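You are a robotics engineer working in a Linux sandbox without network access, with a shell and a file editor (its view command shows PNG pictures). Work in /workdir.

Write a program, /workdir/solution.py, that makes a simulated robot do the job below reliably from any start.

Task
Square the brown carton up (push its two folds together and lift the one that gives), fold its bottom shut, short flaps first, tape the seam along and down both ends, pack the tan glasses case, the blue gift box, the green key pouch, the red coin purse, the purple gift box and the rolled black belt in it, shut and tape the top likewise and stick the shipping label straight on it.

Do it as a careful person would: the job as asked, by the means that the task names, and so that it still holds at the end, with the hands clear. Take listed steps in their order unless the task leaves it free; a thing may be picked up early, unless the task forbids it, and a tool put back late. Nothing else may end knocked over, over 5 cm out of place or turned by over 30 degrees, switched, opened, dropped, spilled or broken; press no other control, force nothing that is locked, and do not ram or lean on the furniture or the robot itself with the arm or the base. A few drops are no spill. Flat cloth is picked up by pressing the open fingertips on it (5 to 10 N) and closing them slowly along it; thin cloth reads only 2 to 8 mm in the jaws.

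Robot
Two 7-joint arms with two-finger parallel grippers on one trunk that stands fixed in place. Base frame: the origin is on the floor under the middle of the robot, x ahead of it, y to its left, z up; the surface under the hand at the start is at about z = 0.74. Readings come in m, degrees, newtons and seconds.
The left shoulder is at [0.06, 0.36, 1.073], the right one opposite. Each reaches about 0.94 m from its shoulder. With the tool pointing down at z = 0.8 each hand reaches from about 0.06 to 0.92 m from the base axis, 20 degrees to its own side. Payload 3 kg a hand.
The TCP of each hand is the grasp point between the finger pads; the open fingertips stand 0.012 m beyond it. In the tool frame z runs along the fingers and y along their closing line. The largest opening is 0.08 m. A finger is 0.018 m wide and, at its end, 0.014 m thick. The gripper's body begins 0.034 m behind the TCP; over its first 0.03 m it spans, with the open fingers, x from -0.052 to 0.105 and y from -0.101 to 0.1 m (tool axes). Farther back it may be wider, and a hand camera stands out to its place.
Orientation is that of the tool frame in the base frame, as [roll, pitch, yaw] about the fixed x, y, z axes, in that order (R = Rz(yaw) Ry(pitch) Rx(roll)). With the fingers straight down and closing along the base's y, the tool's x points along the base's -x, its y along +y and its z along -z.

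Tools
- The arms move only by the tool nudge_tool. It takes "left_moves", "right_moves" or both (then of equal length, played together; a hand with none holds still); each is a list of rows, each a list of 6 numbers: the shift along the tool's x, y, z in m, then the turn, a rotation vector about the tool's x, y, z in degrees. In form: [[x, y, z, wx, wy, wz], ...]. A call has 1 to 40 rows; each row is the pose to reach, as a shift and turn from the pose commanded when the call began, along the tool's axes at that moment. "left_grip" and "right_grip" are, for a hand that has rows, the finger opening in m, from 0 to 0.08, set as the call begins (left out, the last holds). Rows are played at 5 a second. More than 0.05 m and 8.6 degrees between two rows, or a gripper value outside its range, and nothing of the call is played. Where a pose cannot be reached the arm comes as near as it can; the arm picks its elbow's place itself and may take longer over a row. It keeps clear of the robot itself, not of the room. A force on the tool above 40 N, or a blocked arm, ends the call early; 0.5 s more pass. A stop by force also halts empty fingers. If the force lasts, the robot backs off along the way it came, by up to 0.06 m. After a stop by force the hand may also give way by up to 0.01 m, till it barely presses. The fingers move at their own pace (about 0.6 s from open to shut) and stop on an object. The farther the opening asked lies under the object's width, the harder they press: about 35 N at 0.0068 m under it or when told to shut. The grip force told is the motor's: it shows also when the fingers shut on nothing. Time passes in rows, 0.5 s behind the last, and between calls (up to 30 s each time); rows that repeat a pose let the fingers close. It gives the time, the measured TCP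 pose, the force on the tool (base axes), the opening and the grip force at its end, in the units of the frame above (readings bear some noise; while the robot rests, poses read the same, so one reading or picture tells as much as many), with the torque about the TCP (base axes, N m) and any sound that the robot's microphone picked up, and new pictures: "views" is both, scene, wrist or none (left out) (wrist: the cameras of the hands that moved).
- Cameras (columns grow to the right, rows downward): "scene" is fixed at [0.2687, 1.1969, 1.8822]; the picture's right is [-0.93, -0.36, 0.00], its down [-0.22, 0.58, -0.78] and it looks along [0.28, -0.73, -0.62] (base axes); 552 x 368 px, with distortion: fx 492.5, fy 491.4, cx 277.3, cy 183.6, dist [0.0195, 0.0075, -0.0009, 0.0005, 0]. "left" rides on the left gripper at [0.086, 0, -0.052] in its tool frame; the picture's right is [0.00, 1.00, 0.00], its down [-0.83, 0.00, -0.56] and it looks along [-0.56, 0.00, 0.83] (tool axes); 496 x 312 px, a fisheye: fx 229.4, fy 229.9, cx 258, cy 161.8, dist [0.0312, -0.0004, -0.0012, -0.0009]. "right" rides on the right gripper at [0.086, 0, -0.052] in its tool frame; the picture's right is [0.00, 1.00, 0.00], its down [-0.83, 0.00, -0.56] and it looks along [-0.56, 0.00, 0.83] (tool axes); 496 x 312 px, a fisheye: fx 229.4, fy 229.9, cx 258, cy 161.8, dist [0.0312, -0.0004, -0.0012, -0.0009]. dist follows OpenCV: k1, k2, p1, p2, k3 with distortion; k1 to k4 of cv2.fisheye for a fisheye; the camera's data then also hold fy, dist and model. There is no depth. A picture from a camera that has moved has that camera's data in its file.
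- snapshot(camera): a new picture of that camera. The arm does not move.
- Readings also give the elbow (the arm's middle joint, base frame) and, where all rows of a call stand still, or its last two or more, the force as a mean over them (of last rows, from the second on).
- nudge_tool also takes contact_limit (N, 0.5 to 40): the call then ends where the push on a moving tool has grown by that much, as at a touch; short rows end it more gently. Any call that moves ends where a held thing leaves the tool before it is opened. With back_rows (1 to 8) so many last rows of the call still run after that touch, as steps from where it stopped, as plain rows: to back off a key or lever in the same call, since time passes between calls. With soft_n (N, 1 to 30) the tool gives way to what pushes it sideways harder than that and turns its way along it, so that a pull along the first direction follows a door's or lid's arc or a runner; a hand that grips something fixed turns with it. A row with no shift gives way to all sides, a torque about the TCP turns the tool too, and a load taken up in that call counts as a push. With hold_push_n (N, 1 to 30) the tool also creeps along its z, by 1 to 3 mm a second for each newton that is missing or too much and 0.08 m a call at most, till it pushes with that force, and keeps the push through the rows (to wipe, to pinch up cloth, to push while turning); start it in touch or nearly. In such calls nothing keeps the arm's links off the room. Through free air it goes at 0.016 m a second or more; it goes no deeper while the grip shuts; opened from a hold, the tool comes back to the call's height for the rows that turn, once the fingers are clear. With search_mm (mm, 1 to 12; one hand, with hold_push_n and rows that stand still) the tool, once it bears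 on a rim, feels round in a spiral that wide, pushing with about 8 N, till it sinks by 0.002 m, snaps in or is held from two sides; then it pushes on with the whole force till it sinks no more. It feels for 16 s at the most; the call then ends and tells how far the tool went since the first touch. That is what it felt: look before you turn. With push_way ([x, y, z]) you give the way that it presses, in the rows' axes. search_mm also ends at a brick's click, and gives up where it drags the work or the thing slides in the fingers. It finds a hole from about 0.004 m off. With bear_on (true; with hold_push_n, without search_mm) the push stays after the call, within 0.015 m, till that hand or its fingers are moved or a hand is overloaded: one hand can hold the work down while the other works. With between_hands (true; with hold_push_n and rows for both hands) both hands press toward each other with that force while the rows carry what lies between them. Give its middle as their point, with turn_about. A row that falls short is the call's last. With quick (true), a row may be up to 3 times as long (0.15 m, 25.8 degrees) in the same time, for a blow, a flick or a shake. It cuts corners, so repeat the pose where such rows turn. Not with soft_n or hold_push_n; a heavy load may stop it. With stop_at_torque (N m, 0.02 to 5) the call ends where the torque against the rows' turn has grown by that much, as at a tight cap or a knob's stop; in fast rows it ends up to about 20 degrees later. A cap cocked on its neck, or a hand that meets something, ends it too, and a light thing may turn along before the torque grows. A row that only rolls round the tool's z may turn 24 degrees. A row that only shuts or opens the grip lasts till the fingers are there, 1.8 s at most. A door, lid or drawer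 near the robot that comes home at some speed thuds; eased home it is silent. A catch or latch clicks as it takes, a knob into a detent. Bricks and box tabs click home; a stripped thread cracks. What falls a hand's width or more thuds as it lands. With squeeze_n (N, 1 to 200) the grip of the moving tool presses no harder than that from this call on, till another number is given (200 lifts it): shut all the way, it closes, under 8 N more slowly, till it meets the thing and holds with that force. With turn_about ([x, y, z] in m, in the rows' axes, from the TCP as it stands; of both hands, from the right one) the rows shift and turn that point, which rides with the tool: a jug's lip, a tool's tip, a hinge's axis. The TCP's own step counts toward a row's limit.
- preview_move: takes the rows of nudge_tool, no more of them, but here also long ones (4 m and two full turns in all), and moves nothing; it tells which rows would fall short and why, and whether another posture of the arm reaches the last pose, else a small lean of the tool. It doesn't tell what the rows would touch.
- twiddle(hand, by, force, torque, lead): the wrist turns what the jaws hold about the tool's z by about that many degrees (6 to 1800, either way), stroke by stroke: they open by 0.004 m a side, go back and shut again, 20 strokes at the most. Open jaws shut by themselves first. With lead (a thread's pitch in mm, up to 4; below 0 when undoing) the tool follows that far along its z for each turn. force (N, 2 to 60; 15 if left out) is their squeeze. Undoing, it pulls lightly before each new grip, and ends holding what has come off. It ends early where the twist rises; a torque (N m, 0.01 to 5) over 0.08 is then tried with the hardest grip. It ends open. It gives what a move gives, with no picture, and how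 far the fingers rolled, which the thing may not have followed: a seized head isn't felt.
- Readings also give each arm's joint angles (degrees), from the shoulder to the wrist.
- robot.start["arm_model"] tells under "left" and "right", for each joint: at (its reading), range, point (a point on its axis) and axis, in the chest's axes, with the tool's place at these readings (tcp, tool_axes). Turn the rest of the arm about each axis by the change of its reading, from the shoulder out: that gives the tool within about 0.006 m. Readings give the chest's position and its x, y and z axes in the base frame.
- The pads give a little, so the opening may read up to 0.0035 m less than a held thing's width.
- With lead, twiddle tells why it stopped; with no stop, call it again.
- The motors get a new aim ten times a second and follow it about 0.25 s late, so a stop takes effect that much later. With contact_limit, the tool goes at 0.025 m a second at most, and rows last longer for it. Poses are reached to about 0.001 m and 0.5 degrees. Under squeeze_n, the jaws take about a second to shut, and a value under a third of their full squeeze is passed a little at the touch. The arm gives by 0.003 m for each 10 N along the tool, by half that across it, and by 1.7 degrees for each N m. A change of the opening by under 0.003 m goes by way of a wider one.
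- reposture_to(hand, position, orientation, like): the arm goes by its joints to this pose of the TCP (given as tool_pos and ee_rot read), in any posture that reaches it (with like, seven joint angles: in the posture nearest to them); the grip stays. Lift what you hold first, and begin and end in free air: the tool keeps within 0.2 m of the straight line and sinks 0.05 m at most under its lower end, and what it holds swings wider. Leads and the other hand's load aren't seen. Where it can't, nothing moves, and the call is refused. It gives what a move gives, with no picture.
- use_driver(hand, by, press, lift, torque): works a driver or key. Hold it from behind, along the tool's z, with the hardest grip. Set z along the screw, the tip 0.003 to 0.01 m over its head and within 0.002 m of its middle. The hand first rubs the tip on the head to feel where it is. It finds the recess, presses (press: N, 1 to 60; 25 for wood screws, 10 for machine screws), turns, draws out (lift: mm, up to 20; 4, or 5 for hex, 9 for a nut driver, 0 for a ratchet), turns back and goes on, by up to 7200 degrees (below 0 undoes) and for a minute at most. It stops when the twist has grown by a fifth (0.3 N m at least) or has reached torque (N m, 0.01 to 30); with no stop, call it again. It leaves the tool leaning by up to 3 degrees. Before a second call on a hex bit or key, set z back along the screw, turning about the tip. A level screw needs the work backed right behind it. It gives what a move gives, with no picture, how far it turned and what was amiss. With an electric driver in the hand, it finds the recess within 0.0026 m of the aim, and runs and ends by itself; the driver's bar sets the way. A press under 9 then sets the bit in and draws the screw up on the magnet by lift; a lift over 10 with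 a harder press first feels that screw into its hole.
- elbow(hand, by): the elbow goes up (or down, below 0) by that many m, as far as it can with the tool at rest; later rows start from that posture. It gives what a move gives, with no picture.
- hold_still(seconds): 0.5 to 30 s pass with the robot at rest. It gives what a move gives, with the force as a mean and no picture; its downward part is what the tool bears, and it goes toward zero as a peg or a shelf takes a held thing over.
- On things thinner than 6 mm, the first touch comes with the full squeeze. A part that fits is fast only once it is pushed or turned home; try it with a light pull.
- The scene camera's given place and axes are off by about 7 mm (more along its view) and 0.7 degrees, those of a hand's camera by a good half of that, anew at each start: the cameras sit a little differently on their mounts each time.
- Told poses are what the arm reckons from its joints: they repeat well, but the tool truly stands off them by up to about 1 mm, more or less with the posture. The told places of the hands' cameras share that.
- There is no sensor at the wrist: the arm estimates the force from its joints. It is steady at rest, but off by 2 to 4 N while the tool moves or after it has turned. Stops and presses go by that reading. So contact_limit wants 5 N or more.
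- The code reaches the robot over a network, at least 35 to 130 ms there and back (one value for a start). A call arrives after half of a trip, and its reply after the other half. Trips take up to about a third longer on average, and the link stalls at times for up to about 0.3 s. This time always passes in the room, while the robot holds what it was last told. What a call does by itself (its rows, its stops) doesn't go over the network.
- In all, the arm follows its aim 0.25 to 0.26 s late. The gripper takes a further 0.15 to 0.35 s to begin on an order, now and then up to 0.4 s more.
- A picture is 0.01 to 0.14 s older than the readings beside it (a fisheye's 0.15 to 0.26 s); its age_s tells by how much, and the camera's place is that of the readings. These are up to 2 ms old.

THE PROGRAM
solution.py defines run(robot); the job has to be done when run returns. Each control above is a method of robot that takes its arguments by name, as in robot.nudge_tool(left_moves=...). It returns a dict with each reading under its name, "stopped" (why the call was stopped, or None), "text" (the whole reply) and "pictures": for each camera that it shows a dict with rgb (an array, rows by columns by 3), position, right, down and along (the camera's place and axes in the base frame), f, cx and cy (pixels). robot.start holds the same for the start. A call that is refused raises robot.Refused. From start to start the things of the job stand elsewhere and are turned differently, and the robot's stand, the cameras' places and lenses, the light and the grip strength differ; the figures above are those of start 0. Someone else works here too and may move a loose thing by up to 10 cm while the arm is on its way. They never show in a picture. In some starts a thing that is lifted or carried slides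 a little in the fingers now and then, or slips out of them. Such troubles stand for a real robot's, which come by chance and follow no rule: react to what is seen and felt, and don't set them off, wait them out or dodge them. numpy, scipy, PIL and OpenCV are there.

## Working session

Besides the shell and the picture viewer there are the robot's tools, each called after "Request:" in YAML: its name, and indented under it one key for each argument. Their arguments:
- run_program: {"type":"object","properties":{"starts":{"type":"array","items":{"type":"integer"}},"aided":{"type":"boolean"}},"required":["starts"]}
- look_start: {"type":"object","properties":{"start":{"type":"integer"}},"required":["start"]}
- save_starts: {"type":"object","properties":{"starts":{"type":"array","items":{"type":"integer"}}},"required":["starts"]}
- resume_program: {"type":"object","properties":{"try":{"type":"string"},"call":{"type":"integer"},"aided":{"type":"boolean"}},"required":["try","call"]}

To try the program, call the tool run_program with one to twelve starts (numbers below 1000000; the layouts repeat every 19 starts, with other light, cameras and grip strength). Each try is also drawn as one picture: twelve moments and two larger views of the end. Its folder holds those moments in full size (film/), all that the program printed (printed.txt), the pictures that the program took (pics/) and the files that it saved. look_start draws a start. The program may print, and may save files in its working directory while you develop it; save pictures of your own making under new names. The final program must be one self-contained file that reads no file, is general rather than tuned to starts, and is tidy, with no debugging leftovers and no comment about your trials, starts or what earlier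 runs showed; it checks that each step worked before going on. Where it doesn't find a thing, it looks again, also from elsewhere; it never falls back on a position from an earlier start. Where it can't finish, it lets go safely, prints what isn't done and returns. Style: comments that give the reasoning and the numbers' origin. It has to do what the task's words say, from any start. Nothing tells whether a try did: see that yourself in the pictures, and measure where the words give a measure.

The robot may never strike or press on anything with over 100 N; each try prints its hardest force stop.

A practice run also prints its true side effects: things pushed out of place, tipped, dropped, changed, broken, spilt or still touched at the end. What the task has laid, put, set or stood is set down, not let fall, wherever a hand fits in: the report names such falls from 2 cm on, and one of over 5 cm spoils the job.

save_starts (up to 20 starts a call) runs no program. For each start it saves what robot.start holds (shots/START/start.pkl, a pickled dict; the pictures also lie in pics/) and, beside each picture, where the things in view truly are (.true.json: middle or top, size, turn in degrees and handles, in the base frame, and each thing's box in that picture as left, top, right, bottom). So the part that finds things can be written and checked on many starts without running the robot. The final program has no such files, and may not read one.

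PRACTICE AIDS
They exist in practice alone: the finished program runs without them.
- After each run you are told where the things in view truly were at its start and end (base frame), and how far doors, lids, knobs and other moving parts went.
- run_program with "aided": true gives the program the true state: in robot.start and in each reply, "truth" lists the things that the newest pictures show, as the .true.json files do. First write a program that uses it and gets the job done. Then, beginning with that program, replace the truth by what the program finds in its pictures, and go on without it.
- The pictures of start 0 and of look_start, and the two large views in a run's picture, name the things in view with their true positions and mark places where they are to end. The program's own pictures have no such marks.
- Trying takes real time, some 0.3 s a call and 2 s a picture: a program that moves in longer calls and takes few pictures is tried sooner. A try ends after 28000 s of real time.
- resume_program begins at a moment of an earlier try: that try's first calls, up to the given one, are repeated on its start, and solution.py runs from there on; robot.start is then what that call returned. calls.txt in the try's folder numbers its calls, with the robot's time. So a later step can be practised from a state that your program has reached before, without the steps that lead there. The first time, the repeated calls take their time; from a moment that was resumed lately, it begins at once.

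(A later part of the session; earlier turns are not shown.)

```bash
cd /workdir; cat src/h_job.py
```

```text
# ---------------------------------------------------------------------------- the job

TRIES = 5               # of one step, before the job is given up
FLAT, SQUARE = 2, 88    # the angle between the carton's walls as it comes, and as it rests when squared
TAPE_LEG = 0.044        # down the end walls: as long as can be without the two strips meeting


class Spot(NamedTuple):
    """Where along the seam an item is set down, how high above the floor, and where its near side is pushed to."""
    y: float
    level: float
    push_to: float = 0.0


# The three low items go to the ends, so that the short flaps can be bent down over them; the others
# make a stack of 86 mm in the middle, where the floor is one board lower.
PACKING = {BLUE: Spot(0.022, -BOARD, 0.060), PURSE: Spot(-0.022, -BOARD, -0.066), GREEN: Spot(-0.022, -BOARD, -0.029),
           CASE: Spot(0.009, -BOARD), PURPLE: Spot(0.004, 0.028), BELT: Spot(0.0, 0.056)}


def both(frame, tool, values):
    """For each hand the path of tool(hand, value) in a frame."""
    return {hand: [frame @ tool(hand, value) for value in values] for hand in HANDS}


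class Job(Bench):
    """The steps. Each begins with a look, so that it can be tried again after a trouble."""

    def __init__(self, robot):
        super().__init__(robot)
        self.station = None
        self.walls = FLAT           # the angle between the carton's walls; None while it is not known
        self.middle, self.short, self.long = ON_FLAPS, 0, 0
        self.wedging = set()        # the items that would not slide
        self.droop = 0              # by how much the gun has turned in the fingers
        self.strip_cut = False      # a seam is taped, but the gun is not yet back
        self.lost = None            # the load that has left the fingers and is still to be found
        self.gun_home = None        # where the gun was first gripped for this seam, and so has to go back to

    def expect(self, place, short, long):
        """The carton now stands about here, with its upper flaps at these angles."""
        self.places[CARTON], self.short, self.long = place, short, long
        self.carton_shape, self.carton_solid = standing(self.middle, short, long)

    def short_creases(self):
        return self.places[CARTON] @ level(0, 0, 90, self.middle + SHORT_CREASE)

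    def long_creases(self):
        return self.places[CARTON] @ shift(z=self.middle + LONG_CREASE)

    def press(self, hand, poses, way, force):
        """Go on through the poses until the push back along way has grown by force; gives the last one's index."""
        self.arms.move({hand: self.arms.aim[hand]})
        free = self.arms.force(hand)
        for index, tool in enumerate(poses):
            self.arms.move({hand: tool}, step=0.002, rest=2)
            if (self.arms.force(hand) - free) @ way > force:
                return index
        raise Trouble("the hand felt nothing where it was to press")

    # ---- making room

    def look_around(self):
        views = self.survey([CARTON, GUN, LABEL, *ATTITUDES])
        self.map_table(views)
        self.find_leaflet(views)
        self.station = plan_station(self.places)

    def reserved(self):
        """The room for the open carton and for turning it."""
        return [(standing(ON_BOTTOM, SPREAD, SPREAD)[1], packing_place(self.station))] + [
            (TURNING_ROOM, between(place(self.station), self.station, 0.5)) for place in (across, packing_place)]

    def approach(self, name, hold):
        """Come above an item and look at it; False if it is not where the plan was made for."""
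        self.park(*HANDS)
        self.travel({hold.hand: self.places[name] @ hold.tool @ APPROACH}, grip=0.08)
        off = self.locate(name, self.look(hold.hand))
        if off is None:
            self.survey([name])
        return off is not None and off < 0.012 and hold.works(self.places[name], self.obstacles(name))

    def pick(self, name, hold):
        """From above the item: grip it and lift it a little."""
        hand, item, tool = hold.hand, ITEMS[name], self.places[name] @ hold.tool
        self.arms.move({hand: tool @ shift(z=-0.04)}, grip=hold.opening)
        if self.arms.move({hand: tool}, contact_limit=10):
            raise Trouble(f"the hand met something on its way to the {name}")
        width = self.arms.grip(hand, 0, squeeze=25)
        if abs(width - hold.width) > 0.005:
            self.arms.grip(hand, hold.opening)
            raise Trouble(f"the fingers shut to {width:.3f} m on the {name}")
        box = prism(rectangle(-item.length / 2, item.length / 2, -item.width / 2, item.width / 2), 0, item.height)
        self.load = Load(name, hand, tool, hold.opening, apply(inverse(hold.tool), box))
        self.arms.move({hand: [shift(z=0.01) @ tool, UP @ tool]})

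    def put_down(self, hand, tool, opening):
        """Lower the load until it touches, for it may have slid in the fingers, and let go."""
        self.arms.move({hand: tool}, step=0.01, contact_limit=7)
        self.arms.grip(hand, opening)
        self.load, self.arms.trail = None, []

    def put_back(self):
        """Return the load to where it was taken from, gently enough for the heavy tape gun."""
        if self.load.name == GUN:
            self.gun_has_slid(*self.look("right"))
        _, hand, tool, opening, corners = self.load
        self.travel({hand: shift(z=0.11) @ tool}, corners, 0.025, 6)
        self.arms.move({hand: shift(z=0.012) @ tool}, step=0.012)
        self.put_down(hand, tool, opening)
        self.arms.move({hand: UP @ tool})

    def carry(self, name, hold, goal):
        hand, end = hold.hand, goal @ hold.tool
        self.pick(name, hold)
        self.travel({hand: end @ APPROACH}, self.load.corners)
        self.arms.move({hand: shift(z=0.02) @ end})
        self.put_down(hand, end, hold.opening)
        self.places[name] = goal

    def slide(self, name, hold, goal):
        hand, start, end = hold.hand, self.places[name] @ hold.tool, goal @ hold.tool
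        self.arms.move({hand: shift(z=0.006) @ start}, step=0.02, grip=hold.opening, rest=2)
        self.press(hand, [shift(z=-depth) @ start for depth in np.arange(0, 0.008, 0.001)], Z, 5)
        end[2, 3] = self.arms.aim[hand][2, 3]
        self.wedging.add(name)      # unless it gets there without a stop
        if not self.arms.move({hand: end}, step=0.01, contact_limit=25):
            self.wedging.remove(name)
        self.places[name] = shift(*(self.arms.aim[hand] - start)[:2, 3]) @ self.places[name]

    def draw_off(self, name, hold, goal):
        """Slide an item away from what it leans on, so slowly that the fingertips can follow its top down."""
        hand, (start, end) = hold.hand, (shift(z=0.015) @ place @ hold.tool for place in (self.places[name], goal))
        self.arms.move({hand: start}, step=0.02, grip=hold.opening, rest=2)
        self.arms.move({hand: [start] * 10 + [between(start, end, share) for share in np.linspace(0, 1, 30)]},
                       hold_push_n=7, push_way=(-start[2, :3]).tolist())
        self.arms.settle(hand)
        self.places[name] = flattened(goal)

    def shift_item(self, name, hold, goal):
        if self.approach(name, hold):
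            way = self.carry if hold.width else self.draw_off if self.is_raised(name) else self.slide
            way(name, hold, goal)
            self.arms.move({hold.hand: self.arms.aim[hold.hand] @ APPROACH}, rest=2)
            self.arms.grip(hold.hand, 0.08)
            if not self.lost and self.locate(name, self.look(hold.hand)) is None:
                self.survey([name])

    def free_item(self, name, reserved, is_free):
        """Move the item, and neighbours that are in its way, until is_free(); False if that fails."""
        for _ in range(7):
            if is_free():
                return True
            plan = plan_next_shift(name, self.places, self.obstacles, reserved, self.bare, self.wedging)
            if plan is None:
                return False
            self.shift_item(*plan)
        return is_free()

    def clear(self, rooms):
        """Move all items out of these rooms."""
        for name in ITEMS:
            if name in self.places and not self.free_item(
                    name, self.reserved() + rooms, lambda: gap(SOLIDS[name], self.places[name], rooms) > 0.004):
                raise Trouble(f"the {name} is in the way and cannot be moved")

    def make_room(self):
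        """Slide the flat carton to where the fingers fit beside both of its folds."""
        way = plan_drag(self.places)
        self.clear([(SQUARING_ROOM, way[-1]), (TURNING_ROOM, self.station)] + [(FLAT_SOLID, place) for place in way])
        planned_from = self.places[CARTON]
        self.watch_carton()
        start = self.places[CARTON]
        if apart(start, planned_from)[0] > 0.01:
            raise Trouble("the carton has been moved")
        self.travel({hand: start @ pressing_flat(hand, -0.06) for hand in HANDS})
        # 2.5 mm into the card give about 6 N a hand; the pads hold on it better than it does on the table.
        self.arms.land({hand: start @ pressing_flat(hand, 0.0025) for hand in HANDS})
        self.arms.move({hand: [place @ pressing_flat(hand, 0.0025) for place in way] for hand in HANDS})
        self.arms.move(both(way[-1], pressing_flat, [-0.06]))
        self.places[CARTON] = way[-1]
        self.watch_carton()
        if offset(self.places[CARTON], way[-1]) > 0.016:
            raise Trouble("the carton did not slide along")
        # What lies behind or beside the station can be reached more easily now than past the open carton.
        for name in ATTITUDES:
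            if abs(self.places[name][1, 3] - self.station[1, 3]) < 0.3:
                self.free_item(name, self.reserved() + [(SQUARING_ROOM, self.places[CARTON])], lambda: packing_hold(
                    name, self.places[name], self.obstacles(name)[:-1] + self.reserved()[:1]))

    # ---- erecting the carton

    def square_up(self):
        self.watch_carton()
        flat, arms = self.places[CARTON], self.arms

        def at_folds(*stages):      # a stage is the walls' angle and how far each hand aims into its fold
            return {"left": [flat @ pushing_left_fold(*stage) for stage in stages],
                    "right": [flat @ lifting_right_fold(*stage) for stage in stages]}

        first = max(self.walls - 2, FLAT)       # aimed low, the fingertip does not miss a half-open fold
        self.travel({hand: UP @ path[0] for hand, path in at_folds((first, -0.009)).items()}, grip=0.08)
        arms.grip("left", 0.04)
        arms.move(at_folds((first, -0.009)), step=0.02)
        free = self.squeeze()
        arms.move(at_folds((first, 0.004)), step=0.005)
        if first == FLAT:
            # The arms give 1 mm for each newton. Once it is lifted a little, the right fold gives at 10 to 20 N.
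            arms.move(at_folds((8, 0.004), (8, 0.015)), step=0.005, rest=3)
            arms.move(at_folds((14, 0.01), (20, 0.007), (25, 0.006), (30, 0.005)), step=0.008, rest=2)
            if not 2 < self.squeeze() - free < 19:      # still flat, it would be 13 mm wider and take 25 N
                arms.move(at_folds((FLAT, 0.004), (FLAT, -0.009)), step=0.008)
                arms.trail = []
                raise Trouble("the carton's fold did not give")
            first = 30
        arms.trail, self.walls = [], None       # from here the way out leads up, not back under the folds
        self.carton_shape, self.carton_solid = lying(SQUARE)
        arms.move(at_folds(*[(angle, np.interp(angle, [30, 60], [0.005, 0.002]))
                             for angle in sweep(first + 2, SQUARE, 2.5)]))
        self.set_walls(flat)
        self.see_walls()
        if self.walls < SQUARE - 6:
            raise Trouble(f"the carton's walls sprang back to {self.walls} degrees")

    def set_walls(self, place):
        """A crease keeps two thirds of its bend, so the walls go on to nearly their limit of 135 degrees."""
        arms, depths = self.arms, np.arange(0.004, 0.0095, 0.001)
        arms.move({"right": place @ bending_walls(90, 0.003)}, step=0.003)
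        # Once the left hand is gone, only friction under the fingertip and on the table holds the walls up.
        depth = depths[self.press("right", [place @ bending_walls(90, depth) for depth in depths], Z, 4)]
        arms.move({"left": [shift(0, 0.02, 0.06) @ arms.aim["left"], shift(0, 0.18, 0.22) @ arms.aim["left"]]})
        arms.move({"right": [place @ bending_walls(angle, np.interp(angle, [100, 120], [depth, 0.003]))
                             for angle in sweep(90, 131, 3)]})
        arms.wait(55)
        arms.move({"right": [place @ bending_walls(angle, 0.001) for angle in sweep(128, SQUARE, 3)]})
        arms.move({"right": shift(z=0.05) @ arms.aim["right"]}, step=0.01)

    def see_walls(self):
        """See that the walls stand square, or else at which angle their outline fits best."""
        self.travel({hand: self.places[CARTON] @ tool for hand, tool in self.over_carton().items()}, grip=0.08)
        views, walls = self.look(*HANDS), SQUARE
        if self.locate(CARTON, views) is None:
            found = {}
            for angle in range(10, 100, 2):
                self.carton_shape = tube_shape(angle)
                found[angle] = self.find(CARTON, views, self.places[CARTON])
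            walls = max(found, key=lambda angle: found[angle][0])
        self.walls, (self.carton_shape, self.carton_solid) = walls, lying(walls)

    def stand_up(self):
        """Clamp the tube by its short walls and stand it on its top flaps at the station."""
        self.watch_carton()
        start, end = self.places[CARTON] @ shift(z=FLANK), level(*across(self.station)[:2, 3], 0, TABLE + ON_FLAPS)

        def clamp(hand, room):      # high on the walls and rolled, to keep the gripper above the gun
            return clamping(hand, END + room, 0.05, -55)

        self.travel({hand: start @ clamp(hand, 0.03) for hand in HANDS}, grip=0.035)
        self.clamp(both(start, clamp, [-0.0035]))
        height = TABLE + np.hypot(FLAP_END, FLANK) + 0.008
        turning = [pose(np.r_[between(start, end, s)[:2, 3], height], between(start, end, s)[:3, :3] @ rot(Y, 90 * s))
                   for s in np.linspace(0, 1, 14)]
        end = end @ pose(rotation=rot(Y, 90))
        self.arms.move({hand: [frame @ clamp(hand, -0.0035) for frame in turning + [shift(z=0.008) @ end]]
                        for hand in HANDS}, step=0.02)
        self.arms.move(both(end, clamp, [-0.0035]), step=0.004)
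        self.arms.move(both(end, clamp, [0.035]), step=0.01)
        self.expect(across(self.station), 0, 0)

    def squeeze(self):
        """The force with which the hands are pushed apart."""
        return (self.arms.force("left") - self.arms.force("right"))[1] / 2

    def clamp(self, paths):
        """Close both hands on the carton and make sure that it is between them."""
        free = self.squeeze()
        self.arms.move(paths, step=0.01, rest=2)
< truncated lines 278-545 >
...lf.places[CARTON], 0, SPREAD)

    def turn_for_packing(self):
        def near_short_flap(_):
            return pose((BOARD / 2 - END, 0, ON_BOTTOM + SHORT_CREASE + FLAP - 0.013), rot(Z, -90) @ DOWN)

        self.turn_carton("left", near_short_flap, 0, packing_place(self.station))

    def spread_short_flaps(self):
        self.watch_carton()
        self.spread(self.short_creases(), spreading_short, 0.06)
        self.expect(self.places[CARTON], SPREAD, SPREAD)

    # ---- packing

    def floor(self):
        return self.places[CARTON] @ level(0, 0, 90, FLOOR)

    def pack(self, name):
        item, (y, level_, push_to) = ITEMS[name], PACKING[name]
        if name not in self.places:     # it is inside already
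            return

        def hold_now():
            return packing_hold(name, self.places[name], self.obstacles(name))

        for _ in range(4):
            if not self.free_item(name, self.obstacles()[-1:], hold_now):
                self.survey([other for other in PACKING if other in self.places])
                raise Trouble(f"the fingers cannot get at the {name}")
            hold = hold_now()
            if self.approach(name, hold):
                break
        else:
            raise Trouble(f"the {name} is not seen clearly")
        hand, way = hold.hand, np.sign(push_to)
        self.pick(name, hold)
        load = self.load
        self.travel({hand: self.floor() @ inside(0, 0.26)}, load.corners)
        if self.locate(CARTON, self.look(hand)) is None:
            raise Trouble("the carton is not seen under the hand")
        # The gripper is nearly as long as the carton; tilting it takes the fingers farther toward an end.
        # The stack's first item comes down on the roomy side too, so that no finger lands on a neighbour.
        floor, side = self.floor(), way or int(level_ < 0)

        def over(y, tilt, room):
            height = level_ + room + item.grip_height * cos(tilt) + item.width / 2 * abs(sin(tilt))
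            return floor @ inside(y, height, tilt)

        way_down = [inside(0, 0.23), inside(0, 0.14), inside(0.022 * side, 0.11, 12 * side)]
        self.arms.move({hand: [floor @ tool for tool in way_down] + [over(0.022 * side, 12 * side, 0.02)]}, step=0.03)
        self.put_down(hand, [over(0.022 * side, 12 * side, 0.006), over(y, 12 * way, 0.006), over(y, 12 * way, 0)],
                      item.width + 0.007)
        del self.places[name]
        self.arms.move({hand: floor @ inside(y, max(level_, 0) + item.height + 0.028, 12 * way)})
        if way:
            self.push_along(hand, floor, item, way, abs(push_to))
        self.leave_carton(hand)
        if self.spot_inside(name, hand) is None:
            self.lost = load
            raise Trouble(f"the {name} is not seen in the carton")

    def leave_carton(self, hand):
        way_up = [shift(z=0.04) @ self.arms.aim[hand]] + [self.floor() @ inside(0, height) for height in (0.15, 0.26)]
        self.arms.move({hand: way_up}, rest=2)
        self.arms.settle(hand)

    def spot_inside(self, name, hand):
        """From above the carton: where along the seam an item shows, or None."""
        item, (view,) = ITEMS[name], self.look(hand)
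        grid = np.stack(np.meshgrid(sweep(-WIDTH / 2, WIDTH / 2, 0.003), sweep(-LENGTH / 2, LENGTH / 2, 0.003),
                                    [PACKING[name].level + item.height]), -1)[:, :, 0]
        own = cv2.blur(sample(view.mask(item.shape.colours[:1]), view.project(apply(self.floor(), grid))), (5, 5)) > 0.6
        # Its main colour covers half of its top or more; the other items' rims make up less than a tenth.
        seen = own.mean() * LENGTH * WIDTH > 0.2 * item.length * item.width
        return np.median(grid[own][:, 1]) if seen else None

    def push_along(self, hand, floor, item, way, distance):
        """Shut fingers go down beside the item; as they open, the back of one pushes it toward the end."""
        height, behind = item.height, -way * max(0.026, item.width / 2)
        over = [floor @ inside(0, height + 0.028), floor @ inside(behind, height + 0.028, -15 * way)]
        self.arms.move({hand: over}, grip=0)
        self.arms.move({hand: floor @ inside(behind, height + 0.002, -15 * way)}, contact_limit=8)
        upright = floor @ inside(-way * FINGER_THICKNESS, height - 0.002)
        self.arms.move({hand: upright}, step=0.005, turn=3)
        opening = min(0.08, 2 * distance)
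        end = floor @ inside(way * (distance - FINGER_THICKNESS - opening / 2), height - 0.002)
        self.arms.move({hand: [upright] * 3 + [end]}, step=0.005, grip=opening)

    # ---- labelling

    def label_site(self):
        """As the leaflet on the table shows it: lengthwise, in the middle of one long flap."""
        return self.long_creases() @ shift(0, -FLANK / 2, BOARD / 2)

    def peel_label(self):
        self.watch_carton()
        self.park("right")
        self.visit(LABEL, {"left": pose((-0.03, 0, 0.24), rot(Y, -10) @ rot(Z, -90) @ DOWN)}, grip=0.08)
        label, (tool, opening) = self.places[LABEL] @ shift(z=FEEDER_HEIGHT), pinching_tab(0)
        self.arms.move({"left": [label @ shift(-0.02, 0, z) @ tool for z in (0.06, -0.003)]}, grip=opening)
        self.arms.move({"left": label @ shift(z=-0.002) @ tool}, step=0.005, rest=2)
        for tool, opening in map(pinching_tab, (20, 38, TAB_PITCH)):
            self.arms.move({"left": label @ tool}, step=0.003, grip=opening, rest=4, squeeze_n=15)
        self.arms.move({"left": label @ shift(-0.024, 0, 0.018) @ tool}, step=0.002)
        self.arms.move({"left": label @ shift(-0.03, 0, 0.11) @ tool}, step=0.02, rest=2)
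        far_end = np.linspace((0.05, 0.01, 0), (0.05, 0.03, 0), 20)
        if self.look("left")[0].share(["white"], apply(label, far_end)) > 0.5:
            raise Trouble("the label stayed on its feeder")

    def lay_label(self):
        arms = self.arms
        if arms.opening("left") > 0.01:     # they were opened after a trouble; the label hangs on by its glue
            arms.grip("left", 0, squeeze=15)
        for x, z in ((0, 0.2), (-0.06, 0.26), (0.06, 0.24)):
            watching = self.label_site() @ pose((x, -0.19, z), rot(Z, 90) @ DOWN)
            self.travel({"left": self.label_site() @ laying_label(65, 0.09), "right": watching}, LABEL_LOAD)
            if self.locate(CARTON, self.look(*HANDS)) is not None:
                break
        else:
            raise Trouble("the carton is not seen under the label")
        site = self.label_site()
        arms.move({"left": [site @ laying_label(65, room) for room in (0.04, 0.01)]})
        arms.move({"left": [site @ laying_label(angle, 0.001) for angle in sweep(65, 0, 5)]}, step=0.008)
        # The glue holds on the lower finger too, so the right hand keeps the label down while it is drawn off.
        way_in = [site @ shift(0.03, -0.03) @ holding_label(0.06), site @ holding_label(0.008)]
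        arms.move({"right": way_in}, grip=0.01)
        self.press("right", [site @ holding_label(-depth) for depth in np.arange(0, 0.01, 0.0015)], Z, 7)
        arms.grip("left", 0.012)
        arms.move({"left": arms.aim["left"] @ shift(z=-0.03)}, step=0.004)
        arms.move({"right": way_in[::-1] + [watching]})

    def press_label(self):
        """Press each third on, near its sides and in its middle; 6 mm beyond the touch give about 12 N."""
        site = self.label_site()
        self.park("left")
        self.travel({"right": site @ at((TAB, 0, 0.05), DOWN)})
        for opening, x in product((0.04, 0.004), (TAB, 0, -TAB)):
            above, pressed = (site @ at((x, 0, z), DOWN) for z in (0.01, -0.006))
            self.arms.move({"right": above}, grip=opening, rest=4)
            self.arms.move({"right": [pressed] * 5 + [above]}, step=0.002)
            self.arms.settle("right")
        self.check_label()

    def check_label(self):
        self.watch_carton()
        expected = self.label_site() @ shift(z=-FEEDER_HEIGHT)
        (seen,), (support,) = fit(self.look(*HANDS), [(LABEL_SHAPE, expected)], (12, 5, 2))
        if support < FOUND or apart(seen, expected)[1] > 5:
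            raise Trouble("the label is not seen lying straight on the carton")

    # ---- after a trouble

    def withdraw(self, trouble):
        """Get the hands out of the work, and empty."""
        arms = self.arms
        if not self.load:
            arms.retrace()
        elif isinstance(trouble, Slipped):
            if self.load.name == GUN:
                self.gun_home = self.load.taken_at
            self.lost, self.load, arms.trail = self.lost or self.load, None, []
        else:
            if self.load.name == GUN and arms.aim["right"][2, 2] > -0.3:
                # The raised gun comes off the card, then leaves to the right and stands up about its roller.
                off = shift(z=0.008) @ arms.aim["right"] @ shift(0.012, 0.02)
                aside = at(apply(off, ROLLER) + (-0.03, -0.2, 0), taping(0, 0, -10)[:3, :3], ROLLER)
                with suppress(Trouble):
                    arms.move({"right": [off, aside]}, step=0.012)
            self.put_back()
        self.park(*HANDS)

    def is_raised(self, name):
        return self.places[name][2, 3] > TABLE + 0.004

    def look_for_fallen(self, name):
        """Note where an item is, on whichever face and on whatever it has landed; gives its attitude."""
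        for attitude in ATTITUDES[name]:
            self.places.pop(attitude, None)
        for views in self.overview():
            found = []
            for raised, attitude in product((0, 0.015, 0.045, 0.075), ATTITUDES[name]):
                support, place = self.find(attitude, views, None, raised)
                found.append((support - 0.1 * bool(raised), attitude, place))   # free to tilt, any shape fits better
            support, attitude, place = max(found, key=lambda option: option[0])
            if support > CLEAR:
                break
        if support < FOUND:
            raise Trouble(f"the {name} is not seen on the table")
        self.places[attitude] = place
        if not self.is_raised(attitude):
            self.places[attitude] = flattened(place)
        return attitude

    def lay_flat(self, name):
        """Get an item that has slipped from the fingers to lie flat on the table again."""
        for _ in range(5):
            attitude = self.look_for_fallen(name)
            place, obstacles = self.places[attitude], self.obstacles(attitude)
            if self.is_raised(attitude):
                plan = plan_shift(attitude, place, obstacles, obstacles[-1:], self.bare, [attitude])
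            elif attitude != name:
                plan = plan_toppling(attitude, place, obstacles)
            else:
                return
            if plan is None:
                raise Trouble(f"the fingers cannot get at the {attitude}")
            self.shift_item(attitude, *plan)
        raise Trouble(f"the {name} does not lie flat")

    def fish_out(self, load):
        """If a load has fallen into the carton, take it back to the table, so that it can be set down properly.

        Gives False if it stays inside.
        """
        name, hand, floor = load.name, load.hand, self.floor()
        self.travel({hand: floor @ inside(0, 0.26)}, grip=0.08)
        for _ in range(3):
            y = self.spot_inside(name, hand)
            if y is None:
                return True
            # The gripper can go 15 mm off the middle. A finger that lands on the item draws it along as it shuts.
            way_down = [floor @ inside(np.clip(y, -0.015, 0.015), height)
                        for height in (0.13, PACKING[name].level + ITEMS[name].grip_height)]
            self.arms.move({hand: way_down[0]}, step=0.03, grip=0.08)
            self.arms.move({hand: way_down[1]}, contact_limit=7)
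            if self.arms.grip(hand, 0, squeeze=25) > 0.018:
                self.load = load
            self.leave_carton(hand)
            if self.load:
                self.put_back()
                return True
        return False

    def take_stock(self):
        """Find what has left the fingers, and see where the trouble has left the carton."""
        if self.lost and self.lost.name == GUN:
            self.places.pop(GUN, None)
            self.survey([GUN])
        elif self.lost and self.short == SPREAD and not self.fish_out(self.lost):
            print(f"The {self.lost.name} stays where it has fallen into the carton: the fingers cannot get at it.")
            self.places.pop(self.lost.name, None)
        elif self.lost:
            self.lay_flat(self.lost.name)
        self.lost = None
        if self.walls is None:
            self.see_walls()
        if CARTON in self.places:
            self.watch_carton()

    # ---- the whole

    def steps(self):
        return [("look over the table", self.look_around),
                ("make room round the carton", self.make_room),
                ("square the carton up", self.square_up),
                ("stand it bottom up", self.stand_up),
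                ("fold the short bottom flaps", partial(self.fold_short_flaps, 156, 20)),
                ("turn the bottom's seam to the robot", self.turn_for_taping),
                ("fold the long bottom flaps", self.fold_long_flaps),
                ("tape the bottom", self.seal),
                ("turn the carton over", self.turn_over),
                ("spread the long top flaps", self.spread_long_flaps),
                ("turn the carton for packing", self.turn_for_packing),
                ("spread the short top flaps", self.spread_short_flaps),
                *[(f"pack the {name}", partial(self.pack, name)) for name in PACKING],
                ("fold the short top flaps", partial(self.fold_short_flaps, 149, 120)),
                ("turn the top's seam to the robot", self.turn_for_taping),
                ("fold the long top flaps", self.fold_long_flaps),
                ("tape the top", self.seal),
                ("peel the label off its feeder", self.peel_label),
                ("lay the label on the top", self.lay_label),
                ("press the label on", self.press_label),
                ("take the hands away", partial(self.park, *HANDS))]

    def do(self):
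        steps, troubles, setbacks = self.steps(), [], (Trouble, self.arms.robot.Refused)
        while steps and len(troubles) < TRIES:
            text, step = steps[0]
            try:
                if troubles:
                    self.withdraw(troubles[-1])
                    self.take_stock()
                step()
                steps, troubles = steps[1:], []
            except setbacks as trouble:
                print(f"Trying to {text}: {trouble}.")
                troubles.append(trouble)
        if troubles:
            with suppress(*setbacks):
                self.withdraw(troubles[-1])
        print("Not done: " + "; ".join(text for text, _ in steps) if steps else "Done.")


def run(robot):
    Job(robot).do()
```

```bash
cd /workdir; sed -n 276,548p src/h_job.py
```

```text
        free = self.squeeze()
        self.arms.move(paths, step=0.01, rest=2)
        if self.squeeze() - free < 2.5:
            raise Trouble("the carton is not between the hands")

    def fold_short_flaps(self, angle, seconds):
        """Bend the short flaps so far and so long that they stay level, else the long ones jam on them.

        A flap that is held for t seconds keeps about 0.52 + 0.028 ln t of its bend.
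        """
        self.watch_carton()
        creases, first = self.short_creases(), self.short - 15
        self.travel({hand: UP @ creases @ folding_short(hand, first) for hand in HANDS}, grip=0.08)
        self.arms.move(both(creases, folding_short, sweep(first, 90, 8)), step=0.02)
        self.arms.move(both(creases, folding_short, sweep(90, angle, 5)), contact_limit=20)
        self.arms.wait(seconds)
        self.arms.move(both(creases, folding_short, sweep(angle - 10, 40, 10)))
        self.expect(self.places[CARTON], None, self.long)

    def turn_carton(self, hand, on_flap_at, angle, goal):
        """Take a flap, at this angle, between the fingers and slide the carton to the goal."""
        self.watch_carton()
        start = self.places[CARTON]
        self.park(OTHER[hand])
        self.travel({hand: start @ on_flap_at(angle) @ shift(z=-0.06)}, grip=0.05)
        self.arms.move({hand: start @ on_flap_at(angle)})
        if not 0.001 < self.arms.grip(hand, 0, squeeze=15) < 0.007:
            raise Trouble("the fingers missed the flap")
        self.arms.move({hand: [start @ on_flap_at(a) for a in sweep(angle, 0, 8)]
                        + [between(start, goal, s) @ on_flap_at(0) for s in np.linspace(0, 1, 16)]})
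        self.arms.grip(hand, 0.05)
        self.arms.move({hand: UP @ self.arms.aim[hand]})
        self.places[CARTON] = goal

    def turn_for_taping(self):
        def near_long_flap(angle):
            crease = pose((0, BOARD / 2 - FLANK, self.middle + LONG_CREASE), rot(X, -angle))
            return crease @ pose((0, 0, FLAP - 0.013), rot(Z, 180) @ DOWN)

        self.turn_carton("right", near_long_flap, self.long, self.station)
        self.expect(self.station, None, (self.long, 0.4 * self.long))       # the held flap springs partly back

    def fold_long_flaps(self):
        """Fold both; they spring back to about 48 degrees, and the left hand then holds them shut."""
        self.watch_carton()
        creases = self.long_creases()
        self.travel({hand: UP @ creases @ folding_long(hand, -48) for hand in HANDS}, grip=0.08)
        self.arms.move(both(creases, folding_long, sweep(-48, 0, 12)), step=0.02)
        if self.arms.move(both(creases, folding_long, sweep(0, 88, 5)), contact_limit=22):
            raise Trouble("the long flaps jam")
        self.arms.wait(10)
        self.arms.move(both(creases, folding_long, sweep(80, 20, 10)))
        self.expect(self.places[CARTON], None, 50)

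    # ---- taping

    def fetch_gun(self):
        self.visit(GUN, {"right": pose((0, 0, 0.22), DOWN)}, grip=0.08)
        tool = self.places[GUN] @ GUN_GRIP
        self.arms.move({"right": shift(z=0.04) @ tool}, grip=0.045)
        if self.arms.move({"right": tool}, contact_limit=10):
            raise Trouble("the hand met something on its way to the tape gun")
        # A push on the roller pries the jaws open, unless a finger is braced against the roll.
        # That is about 3 mm away; to be sure of it the fingers slide on, and push the gun along.
        self.arms.grip("right", GUN_HANDLE_WIDTH + 0.002)
        self.arms.move({"right": tool @ shift(-0.012)}, step=0.003)
        if abs(self.arms.grip("right", 0) - GUN_HANDLE_WIDTH) > 0.004:
            self.arms.grip("right", 0.045)
            raise Trouble("the fingers missed the tape gun's handle")
        if self.gun_home is None:
            self.gun_home = tool @ shift(-0.003)
        self.load = Load(GUN, "right", self.gun_home, 0.045, GUN_LOAD)

    def gun_has_slid(self, view):
        """Whether the handle's end, 123 mm behind the grip, has come into view. If so, the load is noted as it now is."""
        share = view.share(["red"], apply(self.arms.tool("right"), np.linspace((0, 0, -0.014), (0.085, 0, -0.014), 50)))
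        slid = 0.123 - 0.085 * share if share < 0.95 else 0
        self.load = self.load._replace(taken_at=self.gun_home @ shift(slid), corners=GUN_LOAD - slid * X)
        return slid > 0

    def handle_distance(self, view):
        """How far the held gun's handle is from the hand camera, by how wide it looks."""
        camera, shares = pose(view.camera()[:3, 3], self.arms.tool("right")[:3, :3]), []
        for x in np.linspace(-0.010, 0.002, 7):     # lines across the handle, 80 mm long and 38 mm from the camera
            redness, _, brightness = view.tones_along(camera, (x, -0.04, 0.038), (x, 0.04, 0.038)).T
            lit = brightness > -2                   # where the handle nearly touches the lens it is black
            red = ~lit | (redness > np.percentile(redness[lit], 90) - 0.45)     # card is 0.6 less red
            stretch = np.cumsum(~red)               # only the middle stretch counts: the red purse may lie beside it
            shares.append(np.mean(red & (stretch == stretch[len(red) // 2])))
        return 0.038 * GUN_HANDLE_WIDTH / (0.08 * np.median(shares))

    def bring_to_station(self):
        """Slide the carton back if it has been dragged off the place where the gun reaches both ends."""
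        self.watch_carton()
        if offset(self.places[CARTON], self.station) > 0.025:
            start, end = (place @ shift(z=self.middle) for place in (self.places[CARTON], self.station))
            self.park(*HANDS)
            self.travel({hand: start @ clamping_low(hand, 0.022) for hand in HANDS}, grip=0.07)
            self.clamp(both(start, clamping_low, [-0.004]))
            self.arms.move(both(end, clamping_low, [-0.004, 0.022]), step=0.01, turn=3)
            self.places[CARTON] = self.station
            self.park(*HANDS)
            self.watch_carton()

    def raise_gun(self):
        """Stand the gun up to the right of the carton, and bring it behind the left hand to the far wall.

        While it is level its weight nearly turns it between the pads, so it is carried gently, and only just
        above the items. If it has turned all the same it is gripped anew, and if it turns again that is allowed for.
        """
        lying_flat, low = self.handle_distance(*self.look("right")), TABLE + 0.06 - self.long_creases()[2, 3]
        self.arms.move({"right": shift(z=0.05) @ self.arms.aim["right"]}, step=0.007)
        self.travel({"right": shift(-0.02, -0.22) @ self.gun_at(ON_WALL + 0.02, low, 0)}, GUN_LOAD, 0.016, 5)
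        self.roll((ON_WALL + 0.016, low, 1), (ON_WALL + 0.013, -TAPE_LEG, 1), step=0.04)
        view, = self.look("right")
        if self.gun_has_slid(view):
            raise Trouble("the tape gun has slid in the fingers")
        # The lines are 82 mm from the grip. A gun that has held firm reads 0 to 2.6 degrees.
        droop = np.degrees((lying_flat - self.handle_distance(view)) / 0.082) - 1
        limit, self.droop = 12 if self.droop else 2.5, droop if 2.5 < abs(droop) < 12 else 0
        if abs(droop) > limit:
            raise Trouble("the tape gun has turned in the fingers")

    def gun_at(self, x, z, lean):
        return self.long_creases() @ taping(x, z, lean) @ pose(rotation=rot(Y, -self.droop))

    def roll(self, *places, step=0.004):
        self.arms.move({"right": [self.gun_at(*place) for place in places]}, step=step, turn=5)

    def tape_far_wall(self):
        self.arms.sounds = ""
        # Arm and carton give about 13 mm before the tape's end takes; a softer try leaves no mark.
        for x in ON_WALL - np.arange(0.013, 0.026, 0.003):
            self.roll((x + 0.012, -TAPE_LEG, 1), step=0.01)
            self.roll((x, -TAPE_LEG, 1), (x, -0.028, 1))
            if "rip" in self.arms.sounds:
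                break
        else:
            raise Trouble("no tape came off the roll on the far wall")
        self.roll((x - 0.002, -0.025, 1), (x - 0.003, -0.004, 1))

    def tape_seam(self):
        # Round both edges the roller stays clear of the card, where it would catch; the tape wraps by itself.
        self.roll((ON_WALL, 0, 1), (END + 0.011, 0.008, 1), (END + 0.005, 0.016, 1),
                  (END - 0.004, 0.02, 1), (END - 0.014, 0.021, 0))
        heights = np.arange(0.018, 0.002, -0.001)
        z = heights[self.press("right", [self.gun_at(END - 0.014, height, 0) for height in heights], Z, 5)]
        self.roll((0.04, z, 0), step=0.008)
        self.expect(self.places[CARTON], None, None)
        self.change_hold()
        self.arms.sounds = ""
        # The arm cannot fold up enough to keep the gun upright, so it leans more and more.
        self.roll((-0.05, z, -20), (-0.08, z, -35), (-0.112, z - 0.002, -50), (-0.12, z - 0.002, -55), step=0.01)
        if "rip" not in self.arms.sounds:
            raise Trouble("no tape came off the roll along the seam")
        self.roll((-END - 0.004, z, -55), (-END - 0.012, 0.008, -60), (-ON_WALL - 0.006, -0.01, -70),
                  (-ON_WALL - 0.006, -0.023, -78), step=0.006)

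    def tape_near_wall(self):
        arms, top = self.arms, self.long_creases()
        arms.sounds = ""
        depths = np.arange(-0.002, 0.02, 0.002) - ON_WALL
        touch = depths[self.press("right", [self.gun_at(x, -0.023, -78) for x in depths], -top[:3, 0], 4.5)]
        for x in touch + np.arange(0.001, 0.008, 0.002):
            self.roll((x, -0.023, -78))
            if "rip" in arms.sounds:
                break
        self.roll((x + 0.001, -TAPE_LEG, -78))
        # Standing the gun up on its roller brings the blade to the tape, at about 40 degrees.
        self.roll(*[(x, -TAPE_LEG, lean) for lean in sweep(-78, -46, 4)], step=0.02)
        for depth, lean in product((0, 0.003, 0.006), (-42, -38)):
            self.roll((x + depth, -TAPE_LEG, lean), step=0.008)
            if "snap" in arms.sounds:
                break
        self.roll((-ON_WALL - 0.05, -TAPE_LEG, lean), step=0.012)
        arms.move({"right": shift(0, -0.2, 0.05) @ top @ taping(-ON_WALL - 0.06, -0.05, -20)})
        arms.move({"left": UP @ arms.aim["left"]})
        if "rip" not in arms.sounds or "snap" not in arms.sounds:
            raise Trouble("the tape was not heard to take on the near wall and to be cut")

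    def change_hold(self):
        """The left hand leaves the seam to the gun and holds the carton from the side."""
        top = self.long_creases()
        self.arms.move({"left": [shift(z=0.04) @ top @ HOLD_ASTRIDE, top @ shift(0, 0.17, 0.06) @ HOLD_ASTRIDE,
                                 top @ shift(-0.03, 0.08, 0.05) @ HOLD_ASIDE, top @ shift(z=0.02) @ HOLD_ASIDE]})
        self.arms.land({"left": top @ HOLD_ASIDE})

    def seal(self):
        """One strip: up the far wall, along the seam toward the robot, and down the near wall."""
        if self.strip_cut:      # the gun has slipped on its way back
            self.fetch_gun()
        else:
            self.bring_to_station()
            self.park("right")
            self.travel({"left": shift(z=0.11) @ self.long_creases() @ HOLD_ASTRIDE}, grip=0.08)
            self.arms.land({"left": self.long_creases() @ HOLD_ASTRIDE})
            self.fetch_gun()
            self.raise_gun()
            self.tape_far_wall()
            self.tape_seam()
            self.tape_near_wall()
            self.strip_cut = True
        self.put_back()
        self.strip_cut, self.gun_home = False, None
        for where, contrast in self.tape_contrasts().items():
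            if contrast < 0.08:
                raise Trouble(f"no tape is seen on the {where}")

    def tape_contrasts(self):
        """By how much the strip's log red/blue exceeds that of the card beside it; tape gives 0.5, in shade 0.2."""
        self.watch_carton()
        top = self.long_creases()
        hand = "left" if top[1, 3] > 0.025 else "right"     # the one that is nearer to the far wall
        self.park(OTHER[hand])
        self.travel({hand: top @ level(END, 0, -130 * SIDE[hand], 0) @ pose((-0.05, 0, 0.05), rot(Y, 15) @ DOWN)})
        far, = self.look(hand)
        self.travel({hand: top @ pose((-END - 0.05, 0, 0.1), DOWN)})
        near, = self.look(hand)
        self.park(hand)

        def contrast(view, start, end):
            middle, *sides = (np.mean(view.tones_along(top @ shift(y=y), start, end) @ (1, -1, 0))
                              for y in (0, -0.05, 0.05))
            return middle - np.mean(sides)

        return {"far wall": contrast(far, (END, 0, -0.015), (END, 0, -0.035)),
                "seam's far half": contrast(near, (0.02, 0, BOARD / 2), (0.1, 0, BOARD / 2)),
                "seam's near half": contrast(near, (-0.02, 0, BOARD / 2), (-0.11, 0, BOARD / 2)),
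                "near wall": contrast(near, (-END, 0, -0.015), (-END, 0, -0.035))}

    # ---- turning it over and opening the top

    def turn_over(self):
        """Clamp the long walls and roll the carton end over end."""
        self.watch_carton()
        start = self.places[CARTON] @ shift(z=ON_FLAPS)
        goal = level(0.665, self.station[1, 3], -5)
        high, end = shift(z=0.07) @ start, goal @ shift(z=ON_BOTTOM + 0.001)

        def below(hand, room):      # fingers pointing a little up, so that the camera clears the flaps
            return clamping(hand, FLANK + room, -0.01, -180, -12)

        def rolling(hand):
            reach = FLANK - 0.004
            return ([high @ clamping(hand, reach, 0.01 * cos(roll), roll) for roll in sweep(-180, 0, 6)]
                    + [between(high, shift(z=0.08) @ end, share) @ clamping(hand, reach, 0.01, 0, 30 * share)
                       for share in np.linspace(0.2, 1, 5)]
                    + [shift(z=0.008) @ end @ clamping_low(hand, -0.004)])

        self.park(*HANDS)
        self.travel({hand: start @ below(hand, 0.03) for hand in HANDS}, grip=0.07)
        self.clamp(both(start, below, [-0.004]))
        self.arms.move({hand: rolling(hand) for hand in HANDS}, step=0.02)
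        self.arms.move(both(end, clamping_low, [-0.004]), step=0.004)
        self.arms.move(both(end, clamping_low, [0.022]), step=0.01)
        self.middle = ON_BOTTOM
        self.expect(goal, 0, 0)

    def spread(self, creases, tool, opening):
        self.travel({hand: UP @ creases @ tool(hand, -9) for hand in HANDS}, grip=opening)
        self.arms.move(both(creases, tool, sweep(-9, 70, 10)))
        self.arms.move(both(creases, tool, sweep(70, 10, 10)))
        self.arms.move({hand: UP @ self.arms.aim[hand] for hand in HANDS})

    def spread_long_flaps(self):
        """Upright flaps would be in the wrist's way when the hand reaches down to the floor."""
        self.park(*HANDS)
        self.watch_carton()
        self.spread(self.long_creases(), spreading_long, 0.08)
        self.expect(self.places[CARTON], 0, SPREAD)

    def turn_for_packing(self):
        def near_short_flap(_):
```

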